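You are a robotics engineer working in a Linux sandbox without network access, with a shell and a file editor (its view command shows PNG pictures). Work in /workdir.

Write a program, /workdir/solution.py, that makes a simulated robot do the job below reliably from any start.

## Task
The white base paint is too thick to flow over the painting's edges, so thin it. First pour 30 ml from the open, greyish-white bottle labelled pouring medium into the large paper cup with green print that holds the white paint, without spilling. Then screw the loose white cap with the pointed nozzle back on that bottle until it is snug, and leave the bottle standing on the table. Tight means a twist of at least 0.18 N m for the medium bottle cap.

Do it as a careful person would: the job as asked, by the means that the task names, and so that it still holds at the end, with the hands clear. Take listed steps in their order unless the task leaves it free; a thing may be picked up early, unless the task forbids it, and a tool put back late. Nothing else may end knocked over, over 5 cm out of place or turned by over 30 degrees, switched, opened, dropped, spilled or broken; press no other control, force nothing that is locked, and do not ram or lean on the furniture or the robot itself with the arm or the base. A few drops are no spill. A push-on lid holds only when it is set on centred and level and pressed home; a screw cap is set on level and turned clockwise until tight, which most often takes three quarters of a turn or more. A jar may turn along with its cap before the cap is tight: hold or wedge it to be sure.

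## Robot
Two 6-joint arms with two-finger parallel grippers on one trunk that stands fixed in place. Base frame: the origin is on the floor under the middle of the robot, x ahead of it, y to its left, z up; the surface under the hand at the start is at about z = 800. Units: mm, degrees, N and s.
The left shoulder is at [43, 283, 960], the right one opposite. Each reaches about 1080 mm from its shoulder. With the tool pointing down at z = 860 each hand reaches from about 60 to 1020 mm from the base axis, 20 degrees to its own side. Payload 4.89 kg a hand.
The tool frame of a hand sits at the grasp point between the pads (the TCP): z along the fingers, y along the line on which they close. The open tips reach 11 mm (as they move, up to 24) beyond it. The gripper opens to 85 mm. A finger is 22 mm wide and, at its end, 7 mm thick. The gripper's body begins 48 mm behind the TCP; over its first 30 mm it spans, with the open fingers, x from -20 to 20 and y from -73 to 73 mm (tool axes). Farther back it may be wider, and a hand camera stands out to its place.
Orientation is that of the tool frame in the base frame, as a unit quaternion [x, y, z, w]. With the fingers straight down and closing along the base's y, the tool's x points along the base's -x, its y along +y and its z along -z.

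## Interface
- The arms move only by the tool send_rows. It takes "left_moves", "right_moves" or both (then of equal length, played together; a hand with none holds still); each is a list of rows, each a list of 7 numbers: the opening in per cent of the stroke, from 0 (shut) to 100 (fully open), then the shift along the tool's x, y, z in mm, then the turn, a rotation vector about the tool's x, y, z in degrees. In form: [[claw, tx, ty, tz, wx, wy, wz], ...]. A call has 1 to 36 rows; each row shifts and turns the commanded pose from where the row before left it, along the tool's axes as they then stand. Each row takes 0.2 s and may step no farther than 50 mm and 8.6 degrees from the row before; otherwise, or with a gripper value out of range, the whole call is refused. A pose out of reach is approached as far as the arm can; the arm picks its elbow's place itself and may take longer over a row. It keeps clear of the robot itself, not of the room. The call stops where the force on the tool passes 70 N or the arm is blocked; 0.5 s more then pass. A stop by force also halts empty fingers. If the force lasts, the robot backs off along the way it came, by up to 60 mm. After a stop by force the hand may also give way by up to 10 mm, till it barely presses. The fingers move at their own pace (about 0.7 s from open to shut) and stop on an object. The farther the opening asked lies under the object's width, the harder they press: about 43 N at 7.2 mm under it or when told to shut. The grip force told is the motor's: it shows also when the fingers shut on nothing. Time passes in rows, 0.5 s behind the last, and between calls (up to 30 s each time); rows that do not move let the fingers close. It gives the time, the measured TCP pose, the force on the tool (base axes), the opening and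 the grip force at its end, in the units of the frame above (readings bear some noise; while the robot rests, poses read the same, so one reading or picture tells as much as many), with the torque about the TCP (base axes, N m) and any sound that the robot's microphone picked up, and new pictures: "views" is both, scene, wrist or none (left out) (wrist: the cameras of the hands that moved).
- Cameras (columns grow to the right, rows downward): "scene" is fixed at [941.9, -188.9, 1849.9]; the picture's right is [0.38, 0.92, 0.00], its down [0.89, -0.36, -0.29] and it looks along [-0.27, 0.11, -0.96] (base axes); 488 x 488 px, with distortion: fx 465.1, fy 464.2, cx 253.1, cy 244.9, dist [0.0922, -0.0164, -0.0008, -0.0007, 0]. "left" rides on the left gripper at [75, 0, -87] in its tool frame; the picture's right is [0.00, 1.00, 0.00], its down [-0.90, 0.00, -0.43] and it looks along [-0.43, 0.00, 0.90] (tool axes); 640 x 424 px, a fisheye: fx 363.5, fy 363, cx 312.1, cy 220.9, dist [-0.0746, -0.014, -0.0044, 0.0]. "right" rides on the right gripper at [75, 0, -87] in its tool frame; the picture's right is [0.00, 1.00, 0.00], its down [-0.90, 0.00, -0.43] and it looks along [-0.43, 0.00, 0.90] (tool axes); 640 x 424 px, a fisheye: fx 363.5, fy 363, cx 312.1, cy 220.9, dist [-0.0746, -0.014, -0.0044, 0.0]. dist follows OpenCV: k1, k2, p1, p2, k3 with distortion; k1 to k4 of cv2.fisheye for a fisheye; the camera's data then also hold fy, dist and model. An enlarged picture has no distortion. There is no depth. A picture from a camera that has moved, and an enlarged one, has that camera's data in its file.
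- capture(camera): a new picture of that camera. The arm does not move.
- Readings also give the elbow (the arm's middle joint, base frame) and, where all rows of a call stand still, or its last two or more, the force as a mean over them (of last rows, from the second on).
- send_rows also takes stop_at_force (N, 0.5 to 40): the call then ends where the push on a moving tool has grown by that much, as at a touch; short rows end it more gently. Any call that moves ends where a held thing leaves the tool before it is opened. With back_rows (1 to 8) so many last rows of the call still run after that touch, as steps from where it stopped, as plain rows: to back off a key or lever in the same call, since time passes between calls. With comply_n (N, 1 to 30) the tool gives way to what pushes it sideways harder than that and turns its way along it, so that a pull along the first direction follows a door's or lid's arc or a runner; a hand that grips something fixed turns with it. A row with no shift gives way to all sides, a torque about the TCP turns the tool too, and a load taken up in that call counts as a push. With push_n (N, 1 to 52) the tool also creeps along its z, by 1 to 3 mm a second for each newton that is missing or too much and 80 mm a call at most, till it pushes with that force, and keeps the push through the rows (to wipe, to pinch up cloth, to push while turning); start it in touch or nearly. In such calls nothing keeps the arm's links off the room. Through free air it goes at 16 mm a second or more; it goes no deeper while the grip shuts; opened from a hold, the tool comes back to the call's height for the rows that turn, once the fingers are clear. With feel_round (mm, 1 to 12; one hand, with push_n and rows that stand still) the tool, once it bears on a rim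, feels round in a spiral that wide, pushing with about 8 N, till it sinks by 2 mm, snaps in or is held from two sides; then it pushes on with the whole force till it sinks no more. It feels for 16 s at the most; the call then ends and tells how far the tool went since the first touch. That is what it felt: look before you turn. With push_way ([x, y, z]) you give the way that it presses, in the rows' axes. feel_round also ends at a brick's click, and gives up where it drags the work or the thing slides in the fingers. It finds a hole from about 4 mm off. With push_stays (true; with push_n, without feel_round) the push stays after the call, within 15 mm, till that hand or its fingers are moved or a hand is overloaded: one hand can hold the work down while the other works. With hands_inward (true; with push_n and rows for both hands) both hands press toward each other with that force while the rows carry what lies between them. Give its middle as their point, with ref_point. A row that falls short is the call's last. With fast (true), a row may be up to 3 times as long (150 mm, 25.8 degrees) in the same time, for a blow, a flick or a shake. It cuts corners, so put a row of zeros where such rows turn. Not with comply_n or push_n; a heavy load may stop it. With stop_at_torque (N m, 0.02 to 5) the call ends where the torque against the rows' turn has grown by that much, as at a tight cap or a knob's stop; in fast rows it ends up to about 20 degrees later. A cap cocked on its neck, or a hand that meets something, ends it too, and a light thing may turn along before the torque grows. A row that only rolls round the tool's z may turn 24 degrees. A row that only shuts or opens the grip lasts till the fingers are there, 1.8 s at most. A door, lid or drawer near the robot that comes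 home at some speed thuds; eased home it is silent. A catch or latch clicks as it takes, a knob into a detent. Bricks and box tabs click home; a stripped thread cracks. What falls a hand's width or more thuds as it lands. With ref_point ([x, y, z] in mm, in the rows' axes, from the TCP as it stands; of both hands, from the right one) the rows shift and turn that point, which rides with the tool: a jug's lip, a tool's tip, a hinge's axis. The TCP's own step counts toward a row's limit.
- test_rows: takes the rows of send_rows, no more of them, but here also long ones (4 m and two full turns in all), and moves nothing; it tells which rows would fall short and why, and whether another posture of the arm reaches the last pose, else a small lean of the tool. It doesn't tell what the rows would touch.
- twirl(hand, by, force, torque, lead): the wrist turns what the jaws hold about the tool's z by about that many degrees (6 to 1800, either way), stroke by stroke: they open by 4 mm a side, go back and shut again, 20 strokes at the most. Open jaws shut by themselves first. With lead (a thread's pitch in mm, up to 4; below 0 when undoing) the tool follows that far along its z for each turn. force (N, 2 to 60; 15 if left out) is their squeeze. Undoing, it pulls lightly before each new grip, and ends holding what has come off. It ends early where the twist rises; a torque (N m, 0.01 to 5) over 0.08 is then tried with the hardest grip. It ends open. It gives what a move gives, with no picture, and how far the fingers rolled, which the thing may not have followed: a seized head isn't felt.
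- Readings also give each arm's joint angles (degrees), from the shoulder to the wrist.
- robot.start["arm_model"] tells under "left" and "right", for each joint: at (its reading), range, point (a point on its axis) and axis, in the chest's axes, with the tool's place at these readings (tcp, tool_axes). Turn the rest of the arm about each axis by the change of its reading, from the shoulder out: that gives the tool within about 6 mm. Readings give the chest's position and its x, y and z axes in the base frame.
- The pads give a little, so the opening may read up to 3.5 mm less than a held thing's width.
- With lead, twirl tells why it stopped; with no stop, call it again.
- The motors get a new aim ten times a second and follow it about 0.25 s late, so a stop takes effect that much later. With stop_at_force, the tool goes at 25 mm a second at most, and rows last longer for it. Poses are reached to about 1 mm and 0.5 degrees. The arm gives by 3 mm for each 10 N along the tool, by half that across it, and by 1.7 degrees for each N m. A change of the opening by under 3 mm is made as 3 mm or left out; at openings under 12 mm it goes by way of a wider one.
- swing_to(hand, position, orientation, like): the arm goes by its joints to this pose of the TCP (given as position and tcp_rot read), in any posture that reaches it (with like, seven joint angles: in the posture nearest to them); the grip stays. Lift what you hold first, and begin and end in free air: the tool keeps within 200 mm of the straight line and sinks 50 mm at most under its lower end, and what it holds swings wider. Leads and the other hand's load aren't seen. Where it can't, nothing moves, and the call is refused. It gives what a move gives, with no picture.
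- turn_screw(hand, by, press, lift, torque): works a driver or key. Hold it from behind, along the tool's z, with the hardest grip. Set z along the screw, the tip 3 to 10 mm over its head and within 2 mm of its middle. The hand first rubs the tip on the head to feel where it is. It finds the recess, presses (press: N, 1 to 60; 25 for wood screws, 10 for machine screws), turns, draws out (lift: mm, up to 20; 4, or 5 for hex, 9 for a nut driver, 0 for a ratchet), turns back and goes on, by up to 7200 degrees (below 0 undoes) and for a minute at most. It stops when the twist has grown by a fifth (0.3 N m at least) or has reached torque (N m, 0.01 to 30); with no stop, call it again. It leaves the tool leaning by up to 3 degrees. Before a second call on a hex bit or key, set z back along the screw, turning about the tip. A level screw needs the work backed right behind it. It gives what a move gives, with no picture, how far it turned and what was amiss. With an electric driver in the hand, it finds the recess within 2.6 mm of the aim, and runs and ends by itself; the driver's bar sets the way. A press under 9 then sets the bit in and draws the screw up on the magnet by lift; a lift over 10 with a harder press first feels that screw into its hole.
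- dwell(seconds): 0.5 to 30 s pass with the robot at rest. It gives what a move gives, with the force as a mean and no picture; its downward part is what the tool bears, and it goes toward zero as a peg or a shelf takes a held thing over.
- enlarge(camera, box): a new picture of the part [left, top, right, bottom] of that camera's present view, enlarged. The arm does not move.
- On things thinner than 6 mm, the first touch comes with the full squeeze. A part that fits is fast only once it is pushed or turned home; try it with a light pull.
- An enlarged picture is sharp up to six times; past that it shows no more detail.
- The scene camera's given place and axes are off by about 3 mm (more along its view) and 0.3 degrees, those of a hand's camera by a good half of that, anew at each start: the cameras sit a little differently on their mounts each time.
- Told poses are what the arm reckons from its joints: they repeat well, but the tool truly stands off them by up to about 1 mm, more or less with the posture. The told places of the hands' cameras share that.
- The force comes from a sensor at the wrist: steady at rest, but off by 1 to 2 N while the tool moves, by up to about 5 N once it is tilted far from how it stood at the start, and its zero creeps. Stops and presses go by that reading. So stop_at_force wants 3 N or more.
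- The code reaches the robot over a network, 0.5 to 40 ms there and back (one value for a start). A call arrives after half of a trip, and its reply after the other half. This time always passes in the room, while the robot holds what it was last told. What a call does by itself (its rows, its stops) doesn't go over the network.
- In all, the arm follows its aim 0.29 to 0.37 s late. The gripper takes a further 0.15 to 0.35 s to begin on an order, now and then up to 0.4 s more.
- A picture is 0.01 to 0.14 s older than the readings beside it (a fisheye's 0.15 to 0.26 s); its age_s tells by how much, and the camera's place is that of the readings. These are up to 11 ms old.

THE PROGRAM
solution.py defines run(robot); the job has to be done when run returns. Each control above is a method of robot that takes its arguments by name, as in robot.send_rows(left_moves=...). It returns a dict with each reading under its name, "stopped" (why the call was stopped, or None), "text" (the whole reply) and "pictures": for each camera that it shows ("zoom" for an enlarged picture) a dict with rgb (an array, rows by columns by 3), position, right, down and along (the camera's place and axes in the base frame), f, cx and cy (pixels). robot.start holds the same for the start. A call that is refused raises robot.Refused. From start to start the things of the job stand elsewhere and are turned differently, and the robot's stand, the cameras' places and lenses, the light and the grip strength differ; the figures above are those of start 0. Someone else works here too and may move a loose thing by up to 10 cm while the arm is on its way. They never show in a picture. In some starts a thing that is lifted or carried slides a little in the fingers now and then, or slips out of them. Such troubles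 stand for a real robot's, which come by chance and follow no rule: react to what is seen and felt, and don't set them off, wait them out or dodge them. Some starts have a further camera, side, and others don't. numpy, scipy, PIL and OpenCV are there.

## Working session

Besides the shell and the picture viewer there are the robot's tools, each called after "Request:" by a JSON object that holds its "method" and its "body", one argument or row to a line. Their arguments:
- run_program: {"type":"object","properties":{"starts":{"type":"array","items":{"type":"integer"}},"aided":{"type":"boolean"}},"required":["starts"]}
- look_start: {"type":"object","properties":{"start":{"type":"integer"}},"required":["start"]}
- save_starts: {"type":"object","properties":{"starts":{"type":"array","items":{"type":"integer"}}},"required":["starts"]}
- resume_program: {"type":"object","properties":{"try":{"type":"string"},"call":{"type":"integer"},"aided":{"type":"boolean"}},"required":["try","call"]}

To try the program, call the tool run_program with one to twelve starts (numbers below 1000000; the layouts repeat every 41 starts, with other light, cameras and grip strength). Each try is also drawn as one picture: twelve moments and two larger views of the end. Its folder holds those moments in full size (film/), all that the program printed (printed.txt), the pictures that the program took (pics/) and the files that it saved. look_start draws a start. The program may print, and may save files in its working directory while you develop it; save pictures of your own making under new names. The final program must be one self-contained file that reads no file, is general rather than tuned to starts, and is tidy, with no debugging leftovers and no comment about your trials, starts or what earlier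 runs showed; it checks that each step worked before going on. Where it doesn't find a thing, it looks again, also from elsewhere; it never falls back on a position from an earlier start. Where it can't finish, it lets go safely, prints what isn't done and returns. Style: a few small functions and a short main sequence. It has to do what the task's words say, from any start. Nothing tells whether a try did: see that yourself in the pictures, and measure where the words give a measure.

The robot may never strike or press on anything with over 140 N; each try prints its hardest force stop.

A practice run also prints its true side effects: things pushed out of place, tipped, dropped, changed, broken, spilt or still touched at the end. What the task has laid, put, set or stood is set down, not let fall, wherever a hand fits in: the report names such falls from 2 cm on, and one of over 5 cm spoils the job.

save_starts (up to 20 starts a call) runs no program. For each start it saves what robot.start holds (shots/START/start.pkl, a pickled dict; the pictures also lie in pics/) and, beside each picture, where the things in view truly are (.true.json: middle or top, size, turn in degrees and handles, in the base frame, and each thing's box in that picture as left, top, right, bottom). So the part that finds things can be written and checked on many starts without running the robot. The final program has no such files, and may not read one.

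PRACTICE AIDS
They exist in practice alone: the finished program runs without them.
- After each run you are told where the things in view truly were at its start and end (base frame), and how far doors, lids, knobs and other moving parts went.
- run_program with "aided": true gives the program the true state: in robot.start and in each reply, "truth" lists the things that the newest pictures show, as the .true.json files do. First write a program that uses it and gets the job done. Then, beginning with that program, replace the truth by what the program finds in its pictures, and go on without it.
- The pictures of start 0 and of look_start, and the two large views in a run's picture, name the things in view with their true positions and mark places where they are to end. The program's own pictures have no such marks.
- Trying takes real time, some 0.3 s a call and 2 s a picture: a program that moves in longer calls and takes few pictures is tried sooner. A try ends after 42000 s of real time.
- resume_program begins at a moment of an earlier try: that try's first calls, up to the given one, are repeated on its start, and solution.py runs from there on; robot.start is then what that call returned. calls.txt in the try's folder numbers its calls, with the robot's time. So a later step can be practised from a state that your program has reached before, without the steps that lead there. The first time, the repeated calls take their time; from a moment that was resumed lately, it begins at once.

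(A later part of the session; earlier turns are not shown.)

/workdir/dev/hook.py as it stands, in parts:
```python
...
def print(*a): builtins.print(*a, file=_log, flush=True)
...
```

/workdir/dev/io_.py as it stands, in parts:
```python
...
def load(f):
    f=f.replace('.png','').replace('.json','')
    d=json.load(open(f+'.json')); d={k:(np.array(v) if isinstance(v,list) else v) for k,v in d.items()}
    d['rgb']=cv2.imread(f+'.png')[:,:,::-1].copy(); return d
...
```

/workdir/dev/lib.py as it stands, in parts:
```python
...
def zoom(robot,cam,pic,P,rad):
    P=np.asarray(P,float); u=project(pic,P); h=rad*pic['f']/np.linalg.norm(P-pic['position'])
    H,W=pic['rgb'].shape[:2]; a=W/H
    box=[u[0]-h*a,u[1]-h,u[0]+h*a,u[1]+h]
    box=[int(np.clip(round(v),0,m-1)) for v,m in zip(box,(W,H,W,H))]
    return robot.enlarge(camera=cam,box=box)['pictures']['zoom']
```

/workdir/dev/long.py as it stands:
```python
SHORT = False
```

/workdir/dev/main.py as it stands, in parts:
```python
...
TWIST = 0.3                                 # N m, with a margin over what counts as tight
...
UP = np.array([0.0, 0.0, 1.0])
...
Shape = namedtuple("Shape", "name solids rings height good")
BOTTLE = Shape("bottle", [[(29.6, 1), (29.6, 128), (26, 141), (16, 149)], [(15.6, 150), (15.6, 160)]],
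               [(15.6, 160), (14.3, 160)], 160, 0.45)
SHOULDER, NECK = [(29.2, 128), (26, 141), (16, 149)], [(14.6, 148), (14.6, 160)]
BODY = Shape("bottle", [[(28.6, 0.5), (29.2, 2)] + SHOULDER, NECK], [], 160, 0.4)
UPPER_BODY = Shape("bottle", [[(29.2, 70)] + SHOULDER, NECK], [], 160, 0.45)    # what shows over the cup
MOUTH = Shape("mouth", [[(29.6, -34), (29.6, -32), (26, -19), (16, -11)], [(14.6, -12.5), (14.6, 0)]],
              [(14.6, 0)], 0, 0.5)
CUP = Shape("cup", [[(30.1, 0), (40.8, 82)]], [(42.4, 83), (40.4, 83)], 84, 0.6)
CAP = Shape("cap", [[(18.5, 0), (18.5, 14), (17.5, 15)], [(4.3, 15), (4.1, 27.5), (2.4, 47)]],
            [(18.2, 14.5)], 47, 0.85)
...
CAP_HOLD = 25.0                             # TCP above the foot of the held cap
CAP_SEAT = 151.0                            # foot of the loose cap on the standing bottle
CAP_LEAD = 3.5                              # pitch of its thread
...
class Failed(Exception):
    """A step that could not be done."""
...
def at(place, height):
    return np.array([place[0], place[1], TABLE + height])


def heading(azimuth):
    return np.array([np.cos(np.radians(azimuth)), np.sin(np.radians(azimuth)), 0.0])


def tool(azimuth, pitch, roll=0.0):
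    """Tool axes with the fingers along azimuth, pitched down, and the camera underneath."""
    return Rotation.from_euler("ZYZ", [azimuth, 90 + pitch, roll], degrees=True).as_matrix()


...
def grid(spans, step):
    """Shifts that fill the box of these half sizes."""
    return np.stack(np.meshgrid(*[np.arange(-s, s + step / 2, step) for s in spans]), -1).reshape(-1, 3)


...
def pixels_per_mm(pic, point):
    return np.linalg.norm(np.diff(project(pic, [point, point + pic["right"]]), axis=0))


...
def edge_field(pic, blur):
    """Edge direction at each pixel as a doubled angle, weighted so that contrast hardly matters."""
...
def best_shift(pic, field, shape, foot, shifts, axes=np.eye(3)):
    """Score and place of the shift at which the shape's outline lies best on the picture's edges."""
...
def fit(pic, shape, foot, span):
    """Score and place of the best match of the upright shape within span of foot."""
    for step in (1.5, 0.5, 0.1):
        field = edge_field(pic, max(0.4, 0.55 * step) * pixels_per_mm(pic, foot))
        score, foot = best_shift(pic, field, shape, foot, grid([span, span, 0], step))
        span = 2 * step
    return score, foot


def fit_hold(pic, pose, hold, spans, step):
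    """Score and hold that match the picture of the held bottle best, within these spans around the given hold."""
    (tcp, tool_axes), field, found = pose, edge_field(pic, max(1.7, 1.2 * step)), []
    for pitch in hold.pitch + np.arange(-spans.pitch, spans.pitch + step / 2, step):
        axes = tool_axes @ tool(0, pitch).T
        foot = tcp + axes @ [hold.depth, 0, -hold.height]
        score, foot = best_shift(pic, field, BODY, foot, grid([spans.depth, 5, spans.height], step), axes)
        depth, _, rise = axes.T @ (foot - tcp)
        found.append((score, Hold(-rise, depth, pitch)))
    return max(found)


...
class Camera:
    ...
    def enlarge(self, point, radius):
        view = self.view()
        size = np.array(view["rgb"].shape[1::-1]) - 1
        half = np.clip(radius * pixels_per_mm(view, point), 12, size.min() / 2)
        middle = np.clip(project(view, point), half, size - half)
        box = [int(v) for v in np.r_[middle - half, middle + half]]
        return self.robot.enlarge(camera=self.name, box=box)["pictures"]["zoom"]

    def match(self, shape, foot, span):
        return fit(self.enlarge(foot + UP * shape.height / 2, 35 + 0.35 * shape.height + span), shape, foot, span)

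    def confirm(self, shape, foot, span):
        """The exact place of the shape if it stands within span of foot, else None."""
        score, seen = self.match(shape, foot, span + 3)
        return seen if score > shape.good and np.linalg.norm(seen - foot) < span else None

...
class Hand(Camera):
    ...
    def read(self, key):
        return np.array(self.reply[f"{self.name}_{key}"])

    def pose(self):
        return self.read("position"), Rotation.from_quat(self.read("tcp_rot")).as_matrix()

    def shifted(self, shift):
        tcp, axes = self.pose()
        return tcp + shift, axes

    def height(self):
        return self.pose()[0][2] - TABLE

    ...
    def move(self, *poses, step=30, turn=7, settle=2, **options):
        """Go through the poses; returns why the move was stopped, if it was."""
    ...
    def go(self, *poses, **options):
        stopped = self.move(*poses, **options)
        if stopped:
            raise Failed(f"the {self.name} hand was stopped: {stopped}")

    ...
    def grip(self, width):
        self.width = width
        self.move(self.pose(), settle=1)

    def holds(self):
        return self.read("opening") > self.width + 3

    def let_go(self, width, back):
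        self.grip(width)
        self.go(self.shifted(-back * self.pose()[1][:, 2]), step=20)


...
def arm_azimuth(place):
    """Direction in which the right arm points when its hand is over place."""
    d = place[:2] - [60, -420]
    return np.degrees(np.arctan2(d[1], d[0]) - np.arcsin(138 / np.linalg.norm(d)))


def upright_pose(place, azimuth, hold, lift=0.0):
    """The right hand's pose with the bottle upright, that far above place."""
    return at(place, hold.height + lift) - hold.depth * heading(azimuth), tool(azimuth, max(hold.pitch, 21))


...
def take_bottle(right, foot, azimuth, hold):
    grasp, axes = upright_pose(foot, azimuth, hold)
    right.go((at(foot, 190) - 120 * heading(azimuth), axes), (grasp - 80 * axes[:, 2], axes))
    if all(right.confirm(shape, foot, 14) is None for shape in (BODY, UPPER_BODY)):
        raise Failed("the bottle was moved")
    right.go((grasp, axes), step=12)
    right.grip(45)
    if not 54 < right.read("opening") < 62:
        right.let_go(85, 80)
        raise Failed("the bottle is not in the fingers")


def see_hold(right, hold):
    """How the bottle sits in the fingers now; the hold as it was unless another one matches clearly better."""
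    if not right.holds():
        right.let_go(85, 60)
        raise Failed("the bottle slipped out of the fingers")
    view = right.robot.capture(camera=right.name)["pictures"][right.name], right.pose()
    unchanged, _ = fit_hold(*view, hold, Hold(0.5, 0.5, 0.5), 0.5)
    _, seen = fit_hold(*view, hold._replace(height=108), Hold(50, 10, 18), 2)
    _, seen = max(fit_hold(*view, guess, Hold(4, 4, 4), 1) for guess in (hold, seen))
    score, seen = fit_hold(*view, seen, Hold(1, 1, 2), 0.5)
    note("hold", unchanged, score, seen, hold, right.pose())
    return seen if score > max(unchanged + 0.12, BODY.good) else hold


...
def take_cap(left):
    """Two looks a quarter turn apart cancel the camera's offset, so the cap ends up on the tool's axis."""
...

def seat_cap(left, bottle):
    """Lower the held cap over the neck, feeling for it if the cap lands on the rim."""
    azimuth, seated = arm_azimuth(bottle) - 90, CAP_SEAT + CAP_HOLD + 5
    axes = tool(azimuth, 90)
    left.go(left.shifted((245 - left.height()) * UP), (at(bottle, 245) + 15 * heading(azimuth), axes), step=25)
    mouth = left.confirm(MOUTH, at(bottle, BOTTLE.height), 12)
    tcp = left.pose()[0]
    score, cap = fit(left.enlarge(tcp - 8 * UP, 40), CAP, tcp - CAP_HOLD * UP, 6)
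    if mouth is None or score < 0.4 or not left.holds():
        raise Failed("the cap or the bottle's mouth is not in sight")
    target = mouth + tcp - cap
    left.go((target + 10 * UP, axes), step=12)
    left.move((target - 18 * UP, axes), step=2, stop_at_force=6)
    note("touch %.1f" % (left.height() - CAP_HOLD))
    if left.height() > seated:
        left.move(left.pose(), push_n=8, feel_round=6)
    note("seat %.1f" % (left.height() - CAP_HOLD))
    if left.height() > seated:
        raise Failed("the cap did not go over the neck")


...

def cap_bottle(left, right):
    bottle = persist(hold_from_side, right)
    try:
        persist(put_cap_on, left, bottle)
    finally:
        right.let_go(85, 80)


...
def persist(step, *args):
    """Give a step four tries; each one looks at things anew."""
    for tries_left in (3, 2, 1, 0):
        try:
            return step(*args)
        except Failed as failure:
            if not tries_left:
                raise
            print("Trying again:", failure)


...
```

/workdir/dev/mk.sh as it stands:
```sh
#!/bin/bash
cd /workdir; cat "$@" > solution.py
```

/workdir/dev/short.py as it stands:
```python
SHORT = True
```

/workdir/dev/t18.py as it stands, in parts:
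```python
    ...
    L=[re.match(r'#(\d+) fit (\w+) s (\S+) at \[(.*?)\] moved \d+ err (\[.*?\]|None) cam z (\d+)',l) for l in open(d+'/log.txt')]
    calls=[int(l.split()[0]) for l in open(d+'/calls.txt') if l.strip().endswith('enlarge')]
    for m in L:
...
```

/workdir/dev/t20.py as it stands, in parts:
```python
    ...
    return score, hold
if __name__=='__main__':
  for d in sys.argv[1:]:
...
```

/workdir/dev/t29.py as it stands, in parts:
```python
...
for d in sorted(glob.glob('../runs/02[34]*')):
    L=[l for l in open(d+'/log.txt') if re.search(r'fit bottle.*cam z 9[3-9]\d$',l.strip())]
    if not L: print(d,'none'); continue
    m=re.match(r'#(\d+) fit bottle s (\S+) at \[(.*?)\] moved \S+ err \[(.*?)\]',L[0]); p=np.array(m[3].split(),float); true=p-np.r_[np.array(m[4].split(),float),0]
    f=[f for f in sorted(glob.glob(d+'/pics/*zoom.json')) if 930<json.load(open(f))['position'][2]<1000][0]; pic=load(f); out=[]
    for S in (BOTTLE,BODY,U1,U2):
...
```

View /workdir/v/b.png

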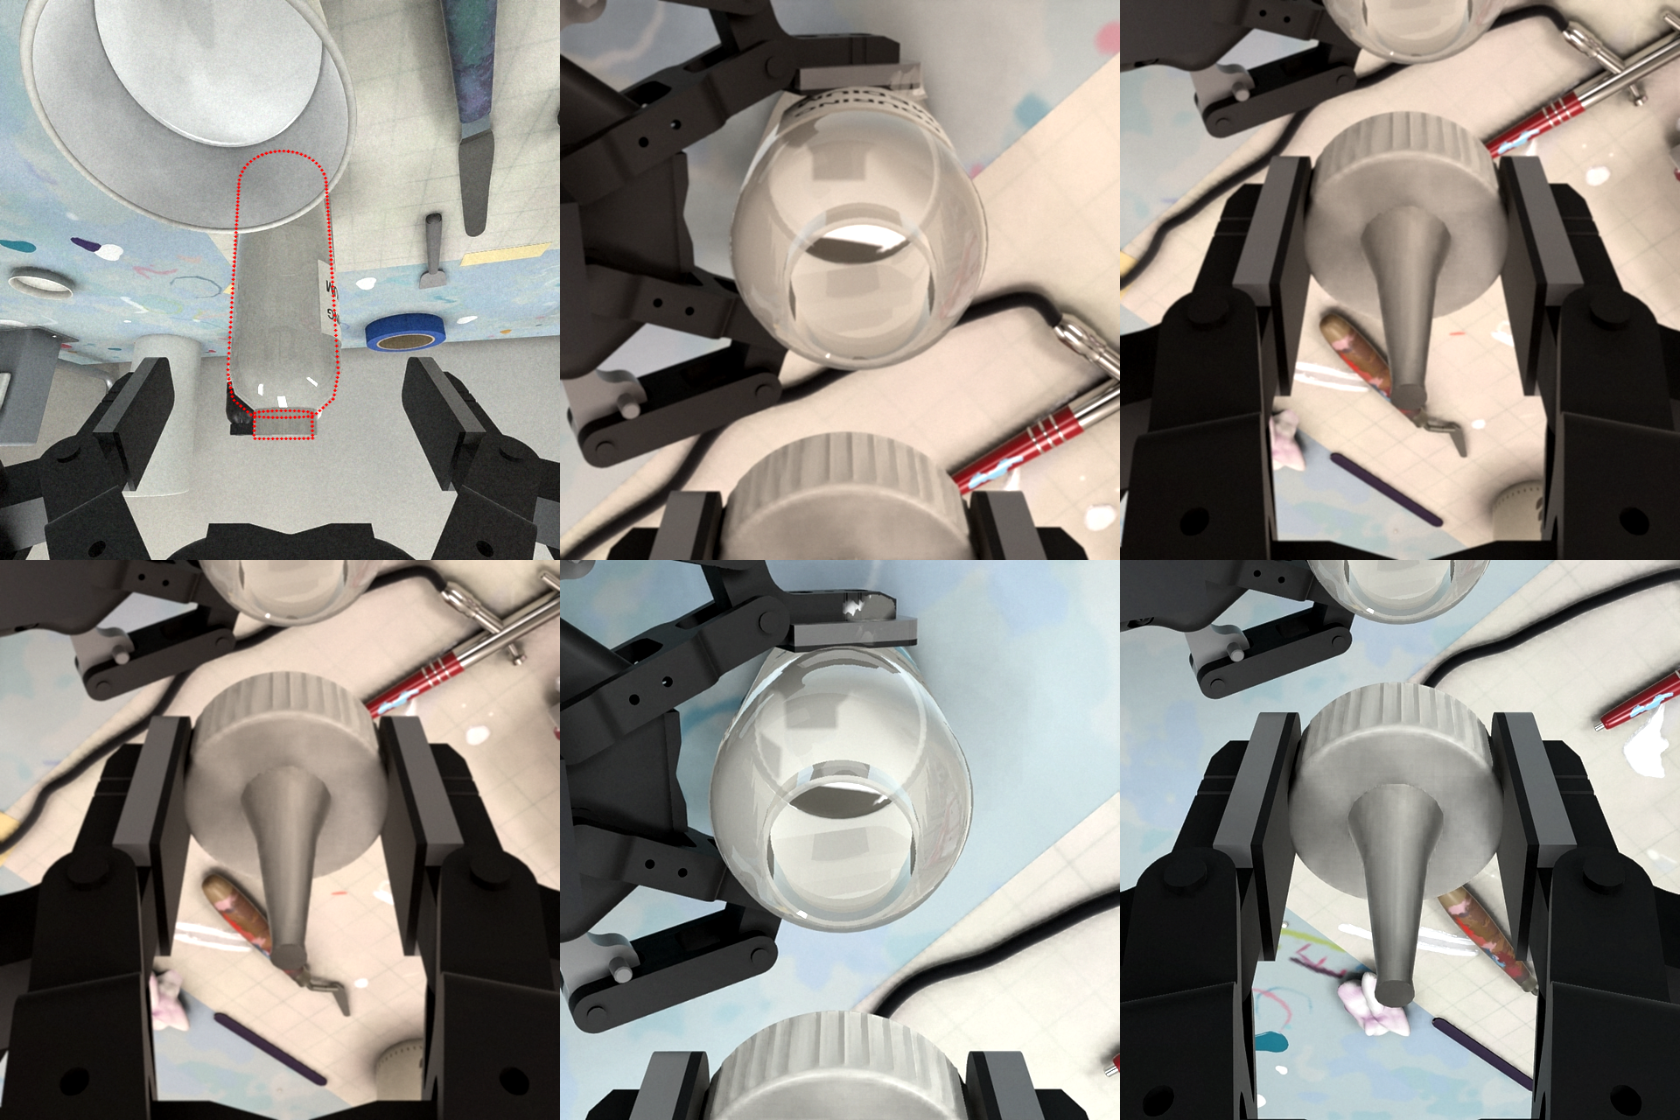

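```bash
cd /workdir/dev; cat > t31.py <<'EOF'
from t20 import *
import re,collections
from multiprocessing import Pool
def fits(d):
    calls=[int(l.split()[0]) for l in open(d+'/calls.txt') if l.split()[3]=='enlarge']
    Z=dict(zip(calls,sorted(glob.glob(d+'/pics/*zoom.json')))); ncup=0
    for l in open(d+'/log.txt'):
        m=re.match(r'#(\d+) fit (\w+) s (\S+) at \[(.*?)\] moved \S+ err \[(.*?)\] cam z (\d+)',l)
        if not m: continue
        p=np.array(m[4].split(),float); e=np.array(m[5].split(),float); z=int(m[6]); true=p-np.r_[e,0]
        if np.linalg.norm(e)>25: kind='false '+m[2]+(' far' if z>1500 else ' near'); true=p
        else: kind=m[2]+(' far' if z>1500 else ' held' if p[2]>1000 else ' close' if z<1000 else '')
        if kind=='cup':
            ncup+=1
            if ncup>2: continue
        yield kind,m[2],Z[int(m[1])],true
def fit2(pic, shape, foot, span, steps):
    for step in steps:
        field = edge_field(pic, max(0.4, 0.55 * step) * pixels_per_mm(pic, foot))
        score, foot = best_shift(pic, field, shape, foot, grid([span, span, 0], step)); span = 2 * step
    return score, foot
V=[(1.5,.5,.1),(1,.4,.1),(.7,.15)]
def job(d):
    rng=np.random.default_rng(1); out=[]
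    for kind,n,f,true in fits(d):
        if kind.startswith('false') and rng.random()<.6: continue
        S={'bottle':BODY if 'close' in kind else BOTTLE,'cup':CUP,'cap':CAP,'mouth':MOUTH}[n]; pic=load(f); g=true+np.r_[rng.uniform(-3,3,2),0]; span=6 if 'held' in kind else 12 if 'far' in kind else 16
        out.append((kind,d[8:],[(lambda r:(r[0],np.linalg.norm(r[1]-true)))(fit2(pic,S,g,span,v)) for v in V]))
    return out
if __name__=='__main__':
    with Pool(2) as P: R=sum(P.map(job,sorted(glob.glob('../runs/02[345]*'))),[])
    K=collections.defaultdict(list)
    for k,d,r in R: K[k].append(r)
    for k in sorted(K):
        a=np.array(K[k]); print(k.ljust(18),len(a),' | '.join('s min %.2f p10 %.2f max %.2f e max %4.1f mean %.1f'%(a[:,i,0].min(),np.percentile(a[:,i,0],10),a[:,i,0].max(),a[:,i,1].max(),a[:,i,1].mean()) for i in range(len(V))))
EOF
time OMP_NUM_THREADS=1 python3 t31.py; grep -n "" ../runs/025_start33/calls.txt | sed -n '180,196p' | cut -d: -f2 | tr '\n' ';'; grep "touch\|seat\|mouth" ../runs/025_start33/log.txt ../runs/025_start40/log.txt | head -8 | cut -c1-90
```

```text
bottle             87 s min 0.69 p10 0.75 max 1.03 e max  5.5 mean 2.3 | s min 0.69 p10 0.75 max 1.02 e max  5.3 mean 2.3 | s min 0.69 p10 0.75 max 1.03 e max  5.6 mean 2.4
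bottle close       91 s min 0.30 p10 0.41 max 1.09 e max 12.7 mean 3.8 | s min 0.32 p10 0.43 max 1.09 e max  7.4 mean 3.6 | s min 0.33 p10 0.43 max 1.08 e max  7.5 mean 3.5
bottle far         37 s min 0.75 p10 0.86 max 1.10 e max 12.5 mean 4.1 | s min 0.75 p10 0.86 max 1.10 e max 12.5 mean 4.1 | s min 0.75 p10 0.86 max 1.10 e max 12.6 mean 4.1
cap                50 s min 1.11 p10 1.36 max 1.67 e max  5.7 mean 1.7 | s min 1.11 p10 1.36 max 1.67 e max  5.7 mean 1.7 | s min 1.12 p10 1.35 max 1.65 e max  5.7 mean 1.7
cap far            25 s min 1.42 p10 1.45 max 1.65 e max 12.5 mean 5.4 | s min 1.42 p10 1.45 max 1.65 e max 12.5 mean 5.4 | s min 0.55 p10 1.44 max 1.64 e max 11.9 mean 5.4
cap held           36 s min 0.55 p10 0.65 max 1.02 e max  5.2 mean 1.8 | s min 0.54 p10 0.65 max 1.02 e max  6.5 mean 1.9 | s min 0.55 p10 0.65 max 1.01 e max  5.2 mean 1.8
cup                46 s min 0.76 p10 0.83 max 1.24 e max  6.9 mean 2.5 | s min 0.76 p10 0.87 max 1.24 e max  6.5 mean 2.3 | s min 0.72 p10 0.87 max 1.23 e max  6.4 mean 2.3
cup far            23 s min 0.91 p10 1.04 max 1.40 e max 11.3 mean 4.9 | s min 0.91 p10 1.04 max 1.40 e max 11.3 mean 4.9 | s min 0.86 p10 1.04 max 1.40 e max 11.4 mean 5.0
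false bottle far   61 s min 0.28 p10 0.34 max 0.72 e max 13.2 mean 1.2 | s min 0.28 p10 0.33 max 0.72 e max 12.3 mean 1.0 | s min 0.28 p10 0.33 max 0.71 e max 12.3 mean 1.2
false cap far      40 s min 0.38 p10 0.43 max 1.03 e max  6.5 mean 1.1 | s min 0.38 p10 0.43 max 1.03 e max  6.6 mean 1.0 | s min 0.38 p10 0.43 max 1.02 e max  9.5 mean 0.6
false cap near     1 s min 0.42 p10 0.42 max 0.42 e max  7.9 mean 7.9 | s min 0.42 p10 0.42 max 0.42 e max  7.9 mean 7.9 | s min 0.31 p10 0.31 max 0.31 e max 11.7 mean 11.7
false cup far      46 s min 0.22 p10 0.27 max 0.49 e max 11.2 mean 0.6 | s min 0.22 p10 0.27 max 0.50 e max 11.2 mean 0.7 | s min 0.22 p10 0.27 max 0.50 e max 11.2 mean 1.5
mouth              38 s min 0.42 p10 0.87 max 1.11 e max  9.3 mean 1.7 | s min 0.74 p10 0.86 max 1.11 e max  6.2 mean 1.5 | s min 0.73 p10 0.85 max 1.11 e max  6.4 mean 1.5
180 269.8 s send_rows;181 272.7 s send_rows;182 275.2 s send_rows;183 280.3 s send_rows;184 280.3 s enlarge;185 280.5 s enlarge;186 282.7 s send_rows;187 285.9 s send_rows;188 287.4 s send_rows;189 288.6 s send_rows;190 318.7 s twirl;191 320.2 s send_rows;192 322.4 s send_rows;193 323.9 s send_rows;194 325.8 s send_rows;195 329.5 s send_rows;196 335.1 s send_rows;../runs/025_start33/log.txt:#184 fit mouth s 1.07 at [437.7 201.2 960. ] moved 3 err [0.7 
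../runs/025_start33/log.txt:#187 touch 150.6
../runs/025_start33/log.txt:#187 seat 150.6
../runs/025_start40/log.txt:#234 fit mouth s 0.91 at [431.9 191.2 960. ] moved 1 err [-1.1
../runs/025_start40/log.txt:#237 touch 154.6
../runs/025_start40/log.txt:#237 seat 154.6
../runs/025_start40/log.txt:#245 fit mouth s 1.03 at [431.6 190.2 960. ] moved 1 err [-1.4
../runs/025_start40/log.txt:Trying again: the cap or the bottle's mouth is not in sight
real	1m39.409s
user	2m48.736s
sys	0m7.187s
```

```bash
cd /workdir; sed -i 's/for step in (1.5, 0.5, 0.1):/for step in (1.0, 0.4, 0.1):/' dev/main.py; cat > dev/x_feel.py <<'EOF'

def note(*a): pass
def run(robot):
    np.set_printoptions(precision=1, suppress=True)
    out = open('log.txt', 'w')
    L = Hand.__new__(Hand); L.robot, L.name, L.reply, L.width = robot, 'left', robot.start, 28.0
    top, axes = L.pose()
    for off in ([0, 0, 0], [3, 0, 0], [-4, 3, 0], [9, 0, 0], [0, -14, 0], [0, 0, 0]):
        L.go((top + off, axes), step=10)
        L.move((top + off - 32 * UP, axes), step=2, stop_at_force=6); h = L.height() - 25; t = L.reply['t']
        L.move(L.pose(), push_n=8, feel_round=6)
        print(off, 'touch %.1f then %.1f' % (h, L.height() - 25), L.pose()[0] - top, 'dt %.1f' % (L.reply['t'] - t), L.read('contact_force'), '|', L.reply['stopped'], '|', [k for k in L.reply if not k.startswith(('left', 'right', 'chest'))], file=out)
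        here = L.pose()[0]; L.go((here + 4 * UP, axes), step=2); f0 = L.read('contact_force'); res = []
        for d in ([5, 0, 0], [-5, 0, 0], [0, 5, 0], [0, -5, 0]):
            s = L.move((here + 4 * UP + d, axes), step=1, stop_at_force=5); res.append((bool(s), L.read('contact_force') - f0)); L.move((here + 4 * UP, axes), step=2)
        print('   probes', res, file=out, flush=True)
        L.go((np.r_[here[:2], top[2]], axes), step=4)
    print(L.reply['text'], file=out)
EOF
dev/mk.sh dev/main.py dev/x_feel.py
```

```text
(no output)
```

Request:
{"method": "resume_program", "body": {
  "try": "025_start33",
  "call": 186,
  "aided": true
}}

```text
start 33: the program ran to its end; ended at 496 s after 78 calls; force stops 0; side effects: medium is still touched; medium/cap is still touched; picture: runs/026_start33/film.png
truly, at the start (base frame, mm): pouring medium bottle middle [986.0, -33.0, 880.0], turned -87.0 degrees; large white paint cup middle [866.0, -30.0, 842.0], turned -60.0 degrees; pressure knob middle [769.0, -302.0, 968.0], turned to 120.0 degrees (shut 0.0, open 240.0); air hose middle [541.0, -216.0, 804.0]; turquoise paint bottle cap middle [400.0, -530.0, 944.0], turned -68.0 degrees; airbrush middle [560.0, 259.0, 806.0], turned 82.0 degrees; airbrush trigger middle [593.0, 265.0, 807.0], slid to -0.0 (shut 0.0, open 4.0); yellow paint bottle cap middle [290.0, -530.0, 944.0], turned -89.0 degrees; kitchen scale middle [325.0, -390.0, 809.0], turned -90.0 degrees; turquoise paint bottle middle [400.0, -530.0, 874.0], turned -68.0 degrees; small empty cup middle [250.0, -260.0, 827.0], turned -90.0 degrees; crumpled paper towel middle [643.0, -71.0, 808.0]; compressor switch middle [783.0, -435.0, 893.0], turned to 14.0 degrees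 (shut 14.0, open -14.0); medium bottle cap middle [700.0, 120.0, 823.0], turned -90.0 degrees; yellow paint bottle middle [290.0, -530.0, 874.0], turned -89.0 degrees
truly, at the end (base frame, mm): pouring medium bottle middle [435.0, 198.0, 880.0], turned -29.0 degrees; large white paint cup middle [866.0, -30.0, 842.0], turned -60.0 degrees; medium bottle cap middle [435.0, 198.0, 994.0], turned -113.0 degrees; airbrush middle [560.0, 259.0, 806.0], turned 82.0 degrees; airbrush trigger middle [593.0, 265.0, 807.0], slid to -0.0 (shut 0.0, open 4.0); painting spatula middle [674.0, 25.0, 807.0], turned -9.0 degrees; crumpled paper towel middle [643.0, -71.0, 808.0]; wet painting middle [768.0, 371.0, 826.0], turned -96.0 degrees; stir stick middle [746.0, -55.0, 801.0], turned 2.0 degrees; air hose middle [541.0, -216.0, 804.0]
truly, parts that move: pressure knob turns from 0 (shut) to 240 (open) degrees: 120 at the start, 120 to 120 on the way, 120 at the end; airbrush trigger slides from 0 (shut) to 4 (open) mm: -0 at the start, -0 to -0 on the way, -0 at the end; compressor switch turns from 14 (shut) to -14 (open) degrees: 14 at the start, 14 to 14 on the way, 14 at the end; kitchen scale tare button slides from 0 (shut) to 2 (open) mm: -0 at the start, -0 to -0 on the way, -0 at the end; first leg lock turns from 0 (shut) to 70 (open) degrees: -0 at the start, -0 to -0 on the way, -0 at the end; first tripod leg slides from 0 (shut) to 180 (open) mm: -0 at the start, -0 to -0 on the way, -0 at the end
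```

```bash
cd /workdir; cat $(ls -d runs/* | tail -1)/log.txt | cut -c1-520 | head -14
```

```text
[0, 0, 0] touch 150.8 then 151.0 [ -0.8   2.4 -19.3] dt 17.3 [ 0.  -7.   8.7] | None | ['stopped', 'text', 't', 'the left tool went since the first touch', 'truth', 'pictures']
   probes [(True, array([-2.7,  3.8,  1. ])), (True, array([-0.6,  5.5,  1.1])), (True, array([-1.3,  5.7,  0.7])), (True, array([-1.6,  7. ,  1.4]))]
[3, 0, 0] touch 159.7 then 151.0 [  0.4   1.3 -19.3] dt 11.4 [-0.8 -0.5  1.8] | stopped in row 3 (left hand): it sank and bears again, or is held from two sides; the commanded pose is now the measured one | ['stopped', 'text', 't', 'the left tool went since the first touch', 'stopped in row 3 (left hand)', 'truth', 'pictures']
   probes [(True, array([-0.4, -0.1,  0.1])), (True, array([ 0.4, -0.4, -0.4])), (True, array([-0.6, -0.9, -0.8])), (True, array([-0.2,  1. , -0.6]))]
[-4, 3, 0] touch 159.3 then 150.9 [ -1.   -0.4 -19.4] dt 15.2 [ 0.3 -0.6  3. ] | stopped in row 3 (left hand): it sank and bears again, or is held from two sides; the commanded pose is now the measured one | ['stopped', 'text', 't', 'the left tool went since the first touch', 'stopped in row 3 (left hand)', 'truth', 'pictures']
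   probes [(True, array([-0.9,  0.3,  0.3])), (True, array([-0.3, -0.7,  0.7])), (True, array([-1.4, -1.3, -0.1])), (True, array([-1. ,  0.7,  0.6]))]
[9, 0, 0] touch 159.8 then 159.7 [ 15.4  -0.3 -10.6] dt 17.3 [ 0.   3.  10.7] | None | ['stopped', 'text', 't', 'the left tool went since the first touch', 'truth', 'pictures']
   probes [(False, array([-0.3, -0.6, -1.2])), (False, array([-0.5,  0.1, -0.3])), (False, array([-0.3, -0.1, -0.6])), (False, array([-0.2,  0. , -1.4]))]
[0, -14, 0] touch 159.5 then 159.5 [  5.8 -15.1 -10.8] dt 17.3 [0.3 2.7 9.2] | None | ['stopped', 'text', 't', 'the left tool went since the first touch', 'truth', 'pictures']
   probes [(False, array([-0.5, -0.2, -0.7])), (False, array([ 0.3, -0.2, -0.8])), (False, array([ 0.7, -0.5, -1.1])), (False, array([-0.6,  0.7, -0.1]))]
[0, 0, 0] touch 159.5 then 150.8 [ -1.3  -1.3 -19.5] dt 6.3 [-1.5 -0.8  3.4] | stopped in row 3 (left hand): it sank and bears again, or is held from two sides; the commanded pose is now the measured one | ['stopped', 'text', 't', 'the left tool went since the first touch', 'stopped in row 3 (left hand)', 'truth', 'pictures']
   probes [(False, array([-4. , -0.3, -0.2])), (True, array([2. , 0.4, 0.3])), (True, array([ 1.2, -0.2, -0.1])), (True, array([ 0.6,  0.4, -0.1]))]
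t: 496.0
left_position: [435.2, 198.5, 995.3]
```

```bash
cd /workdir/dev; cat > t32.py <<'EOF'
import numpy as np
rng=np.random.default_rng(0)
def nod(e):  # portion for excess e over the point that gives 2.5 ml
    return np.interp(e,[-6,-3,-2,-1,0,1,2,3,5],[0,.1,.4,1,2.5,6,12.1,20.5,40])
def trial(div,lo,hi,ps,step0=2.5,gain=4):
    th=rng.uniform(86,90); V=0; seen=0; peak=80+rng.uniform(0,2.5); run=False; n=0
    while True:
        s=rng.normal(0,1.5) if rng.random()<ps else 0
        V+=nod(peak+s-th-.085*V+rng.normal(0,.15)); n+=1
        m=V+rng.normal(0,.3); p=m-seen; seen=m
        if m>29 or n>60: return V,n
        run|=abs(m)>1.2
        w=np.clip((30-m)/div,lo,hi); peak+=np.clip((w-p)/gain+p/10,-1.5,1.2) if run else step0
        if s: peak-=2
for a in ((3,1.5,6),(4,1.2,5),(5,1.2,4),(6,1,4),(2,1.5,8)):
    for ps in (0,.1):
        R=np.array([trial(*a,ps) for _ in range(3000)]); V=R[:,0]
        print(a,ps,'nods %.1f mean %.1f  >33: %.3f >34.5: %.3f >36: %.3f'%(R[:,1].mean(),V.mean(),(V>33).mean(),(V>34.5).mean(),(V>36).mean()))
EOF
python3 t32.py
```

```text
(3, 1.5, 6) 0 nods 10.2 mean 30.0  >33: 0.000 >34.5: 0.000 >36: 0.000
(3, 1.5, 6) 0.1 nods 12.3 mean 30.6  >33: 0.079 >34.5: 0.062 >36: 0.048
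(4, 1.2, 5) 0 nods 11.8 mean 29.8  >33: 0.000 >34.5: 0.000 >36: 0.000
(4, 1.2, 5) 0.1 nods 15.6 mean 30.3  >33: 0.065 >34.5: 0.050 >36: 0.036
(5, 1.2, 4) 0 nods 13.3 mean 29.8  >33: 0.000 >34.5: 0.000 >36: 0.000
(5, 1.2, 4) 0.1 nods 18.7 mean 30.2  >33: 0.064 >34.5: 0.051 >36: 0.039
(6, 1, 4) 0 nods 14.7 mean 29.6  >33: 0.000 >34.5: 0.000 >36: 0.000
(6, 1, 4) 0.1 nods 22.8 mean 29.9  >33: 0.060 >34.5: 0.047 >36: 0.036
(2, 1.5, 8) 0 nods 8.8 mean 30.1  >33: 0.000 >34.5: 0.000 >36: 0.000
(2, 1.5, 8) 0.1 nods 10.1 mean 30.7  >33: 0.076 >34.5: 0.058 >36: 0.048
```

```bash
cd /workdir/dev; cp main.py main_v5.py; python3 - <<'EOF'
s=open('main.py').read()
def rep(a,b):
    global s
    assert s.count(a)==1,(s.count(a),a)
    s=s.replace(a,b)
rep('''SHOULDER, NECK = [(29.2, 128), (26, 141), (16, 149)], [(14.6, 148), (14.6, 160)]
BODY = Shape("bottle", [[(28.6, 0.5), (29.2, 2)] + SHOULDER, NECK], [], 160, 0.4)
UPPER_BODY = Shape("bottle", [[(29.2, 70)] + SHOULDER, NECK], [], 160, 0.45)    # what shows over the cup
''','''HELD_BOTTLE = Shape("bottle", [[(28.6, 0.5), (29.2, 2), (29.2, 128), (26, 141), (16, 149)],
                               [(14.6, 148), (14.6, 160)]], [], 160, 0.4)
''')
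s=s.replace('field, BODY, foot','field, HELD_BOTTLE, foot').replace('BODY.good','HELD_BOTTLE.good')
rep('''    grasp, axes = upright_pose(foot, azimuth, hold)
    right.go((at(foot, 190) - 120 * heading(azimuth), axes), (grasp - 80 * axes[:, 2], axes))
    if all(right.confirm(shape, foot, 14) is None for shape in (BODY, UPPER_BODY)):
        raise Failed("the bottle was moved")
''','''    """If the bottle does not show well from close by, the hand backs off to see that it still stands there."""
    grasp, axes = upright_pose(foot, azimuth, hold)
    above, near = (at(foot, 190) - 120 * heading(azimuth), axes), (grasp - 80 * axes[:, 2], axes)
    right.go(above, near)
    if right.confirm(BOTTLE, foot, 14) is None:
        right.go(above)
        if np.linalg.norm(find_bottle(right, foot) - foot) > 6:
            raise Failed("the bottle was moved")
        right.go(above, near)
''')
i=s.index('def seat_cap'); j=s.index('def cap_bottle')
s=s[:i]+'''def aim_cap(left, bottle):
    """Where the TCP sets the held cap on the mouth. Seeing both of them cancels the camera's offset."""
    tcp, mouth = left.pose()[0], at(bottle, BOTTLE.height)
    seen = left.confirm(MOUTH, mouth, 12)
    score, cap = fit(left.enlarge(tcp - 8 * UP, 40), CAP, tcp - CAP_HOLD * UP, 6)
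    return seen + tcp - cap if seen is not None and score > 0.5 else mouth + CAP_HOLD * UP


def over_neck(left):
    """A cap that is over the neck, unlike one that lies on the rim, cannot be moved sideways."""
    tcp, axes = left.pose()
    left.go((tcp + 4 * UP, axes))
    caught = left.move((tcp + 4 * UP + 8 * axes[:, 1], axes), step=1, stop_at_force=5)
    left.go((tcp + 4 * UP, axes), (tcp, axes), step=2)
    note("touch %.1f %s" % (left.height() - CAP_HOLD, caught and "on"))
    return caught and left.holds()


def seat_cap(left, bottle):
    """Lower the held cap over the neck, feeling for it if the cap lands on the rim."""
    azimuth = arm_azimuth(bottle) - 90
    axes = tool(azimuth, 90)
    left.go(left.shifted((245 - left.height()) * UP), (at(bottle, 245) + 15 * heading(azimuth), axes), step=25)
    if not left.holds():
        raise Failed("the cap slipped out of the fingers")
    target = aim_cap(left, bottle)
    left.go((target + 14 * UP, axes), step=12)
    left.move((target - 20 * UP, axes), step=2, stop_at_force=6)
    if not over_neck(left):
        left.move(left.pose(), push_n=8, feel_round=6)
        if not over_neck(left):
            raise Failed("the cap did not go over the neck")


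def screw_cap(left):
    """A cap that binds within half a turn is cocked, not tight: it is taken off again."""
    left.grip(46)
    left.go((at(left.pose()[0], CAP_SEAT + CAP_HOLD), left.pose()[1]))
    left.reply = left.robot.twirl(hand=left.name, by=900, force=20, torque=TWIST, lead=CAP_LEAD)
    note("[twirl", left.reply["fingers rolled"], left.height() - CAP_HOLD)
    if "rose to the torque" not in str(left.reply["stopped"]) or left.reply["fingers rolled"] < 160:
        left.reply = left.robot.twirl(hand=left.name, by=-900, force=30, lead=-CAP_LEAD)
        left.grip(28)
        raise Failed("the cap did not screw down")


def put_cap_back(left, home):
    if not left.move(left.shifted(20 * UP), step=4, stop_at_force=12):
        left.move(left.shifted(40 * UP), (at(home, 245), tool(-20, 90)), (at(home, 60), tool(-20, 90)))
        left.move((at(home, CAP_HOLD - 4), tool(-20, 90)), step=4, stop_at_force=5)


def put_cap_on(left, bottle):
    home = take_cap(left)
    try:
        seat_cap(left, bottle)
        screw_cap(left)
    except Failed:
        if left.holds():
            put_cap_back(left, home)
        raise
    finally:
        left.let_go(64, 100)


'''+s[j:]
rep('''    """Give a step four tries; each one looks at things anew."""
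    for tries_left in (3, 2, 1, 0):''','''    """Give a step five tries; each one looks at things anew."""
    for tries_left in range(4, -1, -1):''')
open('main.py','w').write(s)
EOF
cat > inject.py <<'EOF'

# ======== practice-only fault injection: each fault strikes once
_done = set()
def _once(k):
    if k in _done: return False
    _done.add(k); print('#%d INJECT' % _S.n, k); return True
_fb = find_bottle
def find_bottle(right, hint=None):
    f = _fb(right, hint)
    return f + [-25, 35, 0] if hint is None and _once('bottle elsewhere') else f
_lb = lift_bottle
def lift_bottle(right, foot, azimuth, hold, back=0.0):
    if _once('bottle slips %d' % back):
        right.grip(66); right.move(right.shifted(70 * UP), step=12); right.grip(45)
    return _lb(right, foot, azimuth, hold, back)
_sc = seat_cap
def seat_cap(left, bottle):
    if _once('cap slips'):
        left.grip(45); left.move(left.shifted(40 * UP)); left.grip(28)
    _sc(left, bottle)
_ac = aim_cap
def aim_cap(left, bottle):
    t = _ac(left, bottle)
    return t + [12, 0, 0] if _once('bad aim') else t
_scr = screw_cap
def screw_cap(left):
    if _once('cocked'):
        left.grip(46); left.go((at(left.pose()[0], CAP_SEAT + CAP_HOLD), left.pose()[1]))
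        left.reply = left.robot.twirl(hand=left.name, by=150, force=20, torque=TWIST, lead=CAP_LEAD)
    _scr(left)
EOF
./mk.sh dev/main.py dev/short.py dev/hook.py dev/inject.py; cd ..; python3 -m py_compile solution.py; awk 'length>120' dev/main.py
```

```text
(no output)
```

Request:
{"method": "run_program", "body": {
  "starts": [34,33],
  "aided": true
}}

```text
start 34: the program ran to its end; ended at 587 s after 350 calls; force stops 0; side effects: none; picture: runs/027_start34/film.png
truly, at the start (base frame, mm): pouring medium bottle middle [948.0, -30.0, 880.0], turned 158.0 degrees; large white paint cup middle [842.0, -30.0, 842.0], turned -172.0 degrees; airbrush middle [560.0, 209.0, 806.0], turned 82.0 degrees; pressure knob middle [769.0, -352.0, 968.0], turned to 120.0 degrees (shut 0.0, open 240.0); air hose middle [541.0, -266.0, 804.0]; wet painting middle [768.0, 321.0, 826.0], turned -96.0 degrees; crumpled paper towel middle [643.0, -121.0, 808.0]; medium bottle cap middle [700.0, 70.0, 823.0], turned -90.0 degrees; bleed valve middle [769.0, -352.0, 864.0], slid to -0.0 (shut 0.0, open 4.0)
truly, at the end (base frame, mm): pouring medium bottle middle [431.0, 197.0, 880.0], turned -132.0 degrees; large white paint cup middle [842.0, -30.0, 842.0], turned -172.0 degrees; turquoise paint bottle cap middle [400.0, -580.0, 944.0], turned -68.0 degrees; medium bottle cap middle [431.0, 197.0, 972.0], turned -148.0 degrees; yellow paint bottle cap middle [290.0, -580.0, 944.0], turned -89.0 degrees; air hose middle [541.0, -266.0, 804.0]; small empty cup middle [250.0, -310.0, 827.0], turned -90.0 degrees; pressure knob middle [769.0, -352.0, 968.0], turned to 120.0 degrees (shut 0.0, open 240.0); kitchen scale middle [325.0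, -440.0, 809.0], turned -90.0 degrees; turquoise paint bottle middle [400.0, -580.0, 874.0], turned -68.0 degrees; navy paint cup middle [632.0, 563.0, 827.0], turned -90.0 degrees; salmon paint cup middle [597.0, 650.0, 827.0], turned -90.0 degrees; yellow paint bottle middle [290.0, -580.0, 874.0], turned -89.0 degrees; kitchen scale tare button middle [239.0, -495.0, 819.0], slid to -0.0 (shut 0.0, open 2.0)
truly, parts that move: pressure knob turns from 0 (shut) to 240 (open) degrees: 120 at the start, 120 to 120 on the way, 120 at the end; bleed valve slides from 0 (shut) to 4 (open) mm: -0 at the start, -0 to -0 on the way, -0 at the end; kitchen scale tare button slides from 0 (shut) to 2 (open) mm: -0 at the start, -0 to -0 on the way, -0 at the end; first leg lock turns from 0 (shut) to 70 (open) degrees: -0 at the start, -0 to -0 on the way, -0 at the end; first tripod leg slides from 0 (shut) to 180 (open) mm: -0 at the start, -0 to -0 on the way, -0 at the end; airbrush trigger slides from 0 (shut) to 4 (open) mm: -0 at the start, -0 to -0 on the way, -0 at the end; compressor switch turns from 14 (shut) to -14 (open) degrees: 14 at the start, 14 to 14 on the way, 14 at the end

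start 33: the program ran to its end; ended at 560 s after 337 calls; force stops 0; side effects: none; picture: runs/027_start33/film.png
truly, at the start (base frame, mm): pouring medium bottle middle [986.0, -33.0, 880.0], turned -87.0 degrees; large white paint cup middle [866.0, -30.0, 842.0], turned -60.0 degrees; pressure knob middle [769.0, -302.0, 968.0], turned to 120.0 degrees (shut 0.0, open 240.0); air hose middle [541.0, -216.0, 804.0]; turquoise paint bottle cap middle [400.0, -530.0, 944.0], turned -68.0 degrees; airbrush middle [560.0, 259.0, 806.0], turned 82.0 degrees; airbrush trigger middle [593.0, 265.0, 807.0], slid to -0.0 (shut 0.0, open 4.0); yellow paint bottle cap middle [290.0, -530.0, 944.0], turned -89.0 degrees; kitchen scale middle [325.0, -390.0, 809.0], turned -90.0 degrees; turquoise paint bottle middle [400.0, -530.0, 874.0], turned -68.0 degrees; small empty cup middle [250.0, -260.0, 827.0], turned -90.0 degrees; crumpled paper towel middle [643.0, -71.0, 808.0]; compressor switch middle [783.0, -435.0, 893.0], turned to 14.0 degrees (shut 14.0, open -14.0); medium bottle cap middle [700.0, 120.0, 823.0], turned -90.0 degrees; yellow paint bottle middle [290.0, -530.0, 874.0], turned -89.0 degrees
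truly, at the end (base frame, mm): pouring medium bottle middle [431.0, 197.0, 880.0], turned -29.0 degrees; large white paint cup middle [866.0, -30.0, 842.0], turned -60.0 degrees; turquoise paint bottle cap middle [400.0, -530.0, 944.0], turned -68.0 degrees; yellow paint bottle cap middle [290.0, -530.0, 944.0], turned -89.0 degrees; medium bottle cap middle [431.0, 197.0, 972.0], turned -141.0 degrees; turquoise paint bottle middle [400.0, -530.0, 874.0], turned -68.0 degrees; kitchen scale middle [325.0, -390.0, 809.0], turned -90.0 degrees; pressure knob middle [769.0, -302.0, 968.0], turned to 120.0 degrees (shut 0.0, open 240.0); yellow paint bottle middle [290.0, -530.0, 874.0], turned -89.0 degrees; small empty cup middle [250.0, -260.0, 827.0], turned -90.0 degrees; air hose middle [541.0, -216.0, 804.0]; kitchen scale tare button middle [239.0, -445.0, 819.0], slid to -0.0 (shut 0.0, open 2.0); navy paint cup middle [632.0, 613.0, 827.0], turned -90.0 degrees; salmon paint cup middle [597.0, 700.0, 827.0], turned -90.0 degrees
truly, parts that move: pressure knob turns from 0 (shut) to 240 (open) degrees: 120 at the start, 120 to 120 on the way, 120 at the end; airbrush trigger slides from 0 (shut) to 4 (open) mm: -0 at the start, -0 to -0 on the way, -0 at the end; compressor switch turns from 14 (shut) to -14 (open) degrees: 14 at the start, 14 to 14 on the way, 14 at the end; kitchen scale tare button slides from 0 (shut) to 2 (open) mm: -0 at the start, -0 to -0 on the way, -0 at the end; first leg lock turns from 0 (shut) to 70 (open) degrees: -0 at the start, -0 to -0 on the way, -0 at the end; first tripod leg slides from 0 (shut) to 180 (open) mm: -0 at the start, -0 to -0 on the way, -0 at the end; bleed valve slides from 0 (shut) to 4 (open) mm: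 -0 at the start, -0 to -0 on the way, -0 at the end
```

```bash
cd /workdir; for d in runs/027*; do echo == $d; grep -v "fit \|hold s\| vol \|INHAND" $d/log.txt | cut -c1-190; done
```

```text
== runs/027_start33
#19 INJECT bottle elsewhere
Trying again: the bottle was moved
#58 INJECT bottle slips 25
Trying again: the bottle slid in the fingers
#108 INJECT bottle slips 0
Trying again: the bottle slid in the fingers
#161 65.0:0.2
#163 final 0.1
#204 INJECT cap slips
Trying again: the cap slipped out of the fingers
#237 INJECT bad aim
#242 touch 159.9 None
#246 touch 159.8 None
Trying again: the cap did not go over the neck
#283 touch 151.1 on
#283 INJECT cocked
#289 twirl STOPPED the twist at the wrist rose to the torque asked for
#289 [twirl 116.0 149.70000000000005
#290 t455 MOVED medium bottle cap [430. 197. 972.] -> [430. 196. 980.] tilt 1 L [430.2, 196.6, 974.7] [430.1, 196.1, 983.3] R [430.7, 197.0, 866.1] [430.7, 197.0, 866.1]
#290 twirl STOPPED it has come off its thread and is still held
Trying again: the cap did not screw down
#328 touch 151.4 on
#331 twirl STOPPED the twist at the wrist rose to the torque asked for
#331 [twirl 244.0 148.0
Poured 0 ml; the cap is tight.
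END {'pouring medium bottle': ([431.0, 197.0, 880.0], 0, [800.0, 960.0]), 'large white paint cup': ([866.0, -30.0, 842.0], 0, [800.0, 884.0]), 'medium bottle cap': ([431.0, 197.0, 972.0], 0,
== runs/027_start34
#19 INJECT bottle elsewhere
Trying again: the bottle was moved
#63 INJECT bottle slips 25
#67 send_rows STOPPED stopped in row 3 (right hand): the held thing left the tool; the commanded pose is now the measured one
Trying again: the bottle slipped out of the fingers
#113 INJECT bottle slips 0
Trying again: the bottle slid in the fingers
#166 65.0:-0.3
#168 final -0.1
#209 INJECT cap slips
Trying again: the cap slipped out of the fingers
#242 INJECT bad aim
#247 touch 158.1 None
#251 touch 158.0 None
Trying again: the cap did not go over the neck
#288 touch 155.3 None
#292 touch 146.9 on
#292 INJECT cocked
#298 twirl STOPPED the twist at the wrist rose to the torque asked for
#298 [twirl 117.0 150.10000000000002
#299 t471 MOVED medium bottle cap [432. 197. 972.] -> [433. 197. 981.] tilt 1 L [432.7, 196.8, 975.1] [433.1, 197.2, 984.2] R [428.6, 195.0, 866.4] [428.7, 195.1, 866.3]
#299 twirl STOPPED it has come off its thread and is still held
Trying again: the cap did not screw down
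#337 touch 157.8 None
#341 touch 149.0 on
#344 twirl STOPPED the twist at the wrist rose to the torque asked for
#344 [twirl 245.0 148.60000000000002
Poured -0 ml; the cap is tight.
END {'pouring medium bottle': ([431.0, 197.0, 880.0], 0, [800.0, 960.0]), 'large white paint cup': ([842.0, -30.0, 842.0], 0, [800.0, 884.0]), 'medium bottle cap': ([431.0, 197.0, 972.0], 0,
```

```bash
cd /workdir; dev/mk.sh dev/main.py dev/long.py dev/hook.py; cp dev/main.py dev/main_v6.py
```

```text
(no output)
```

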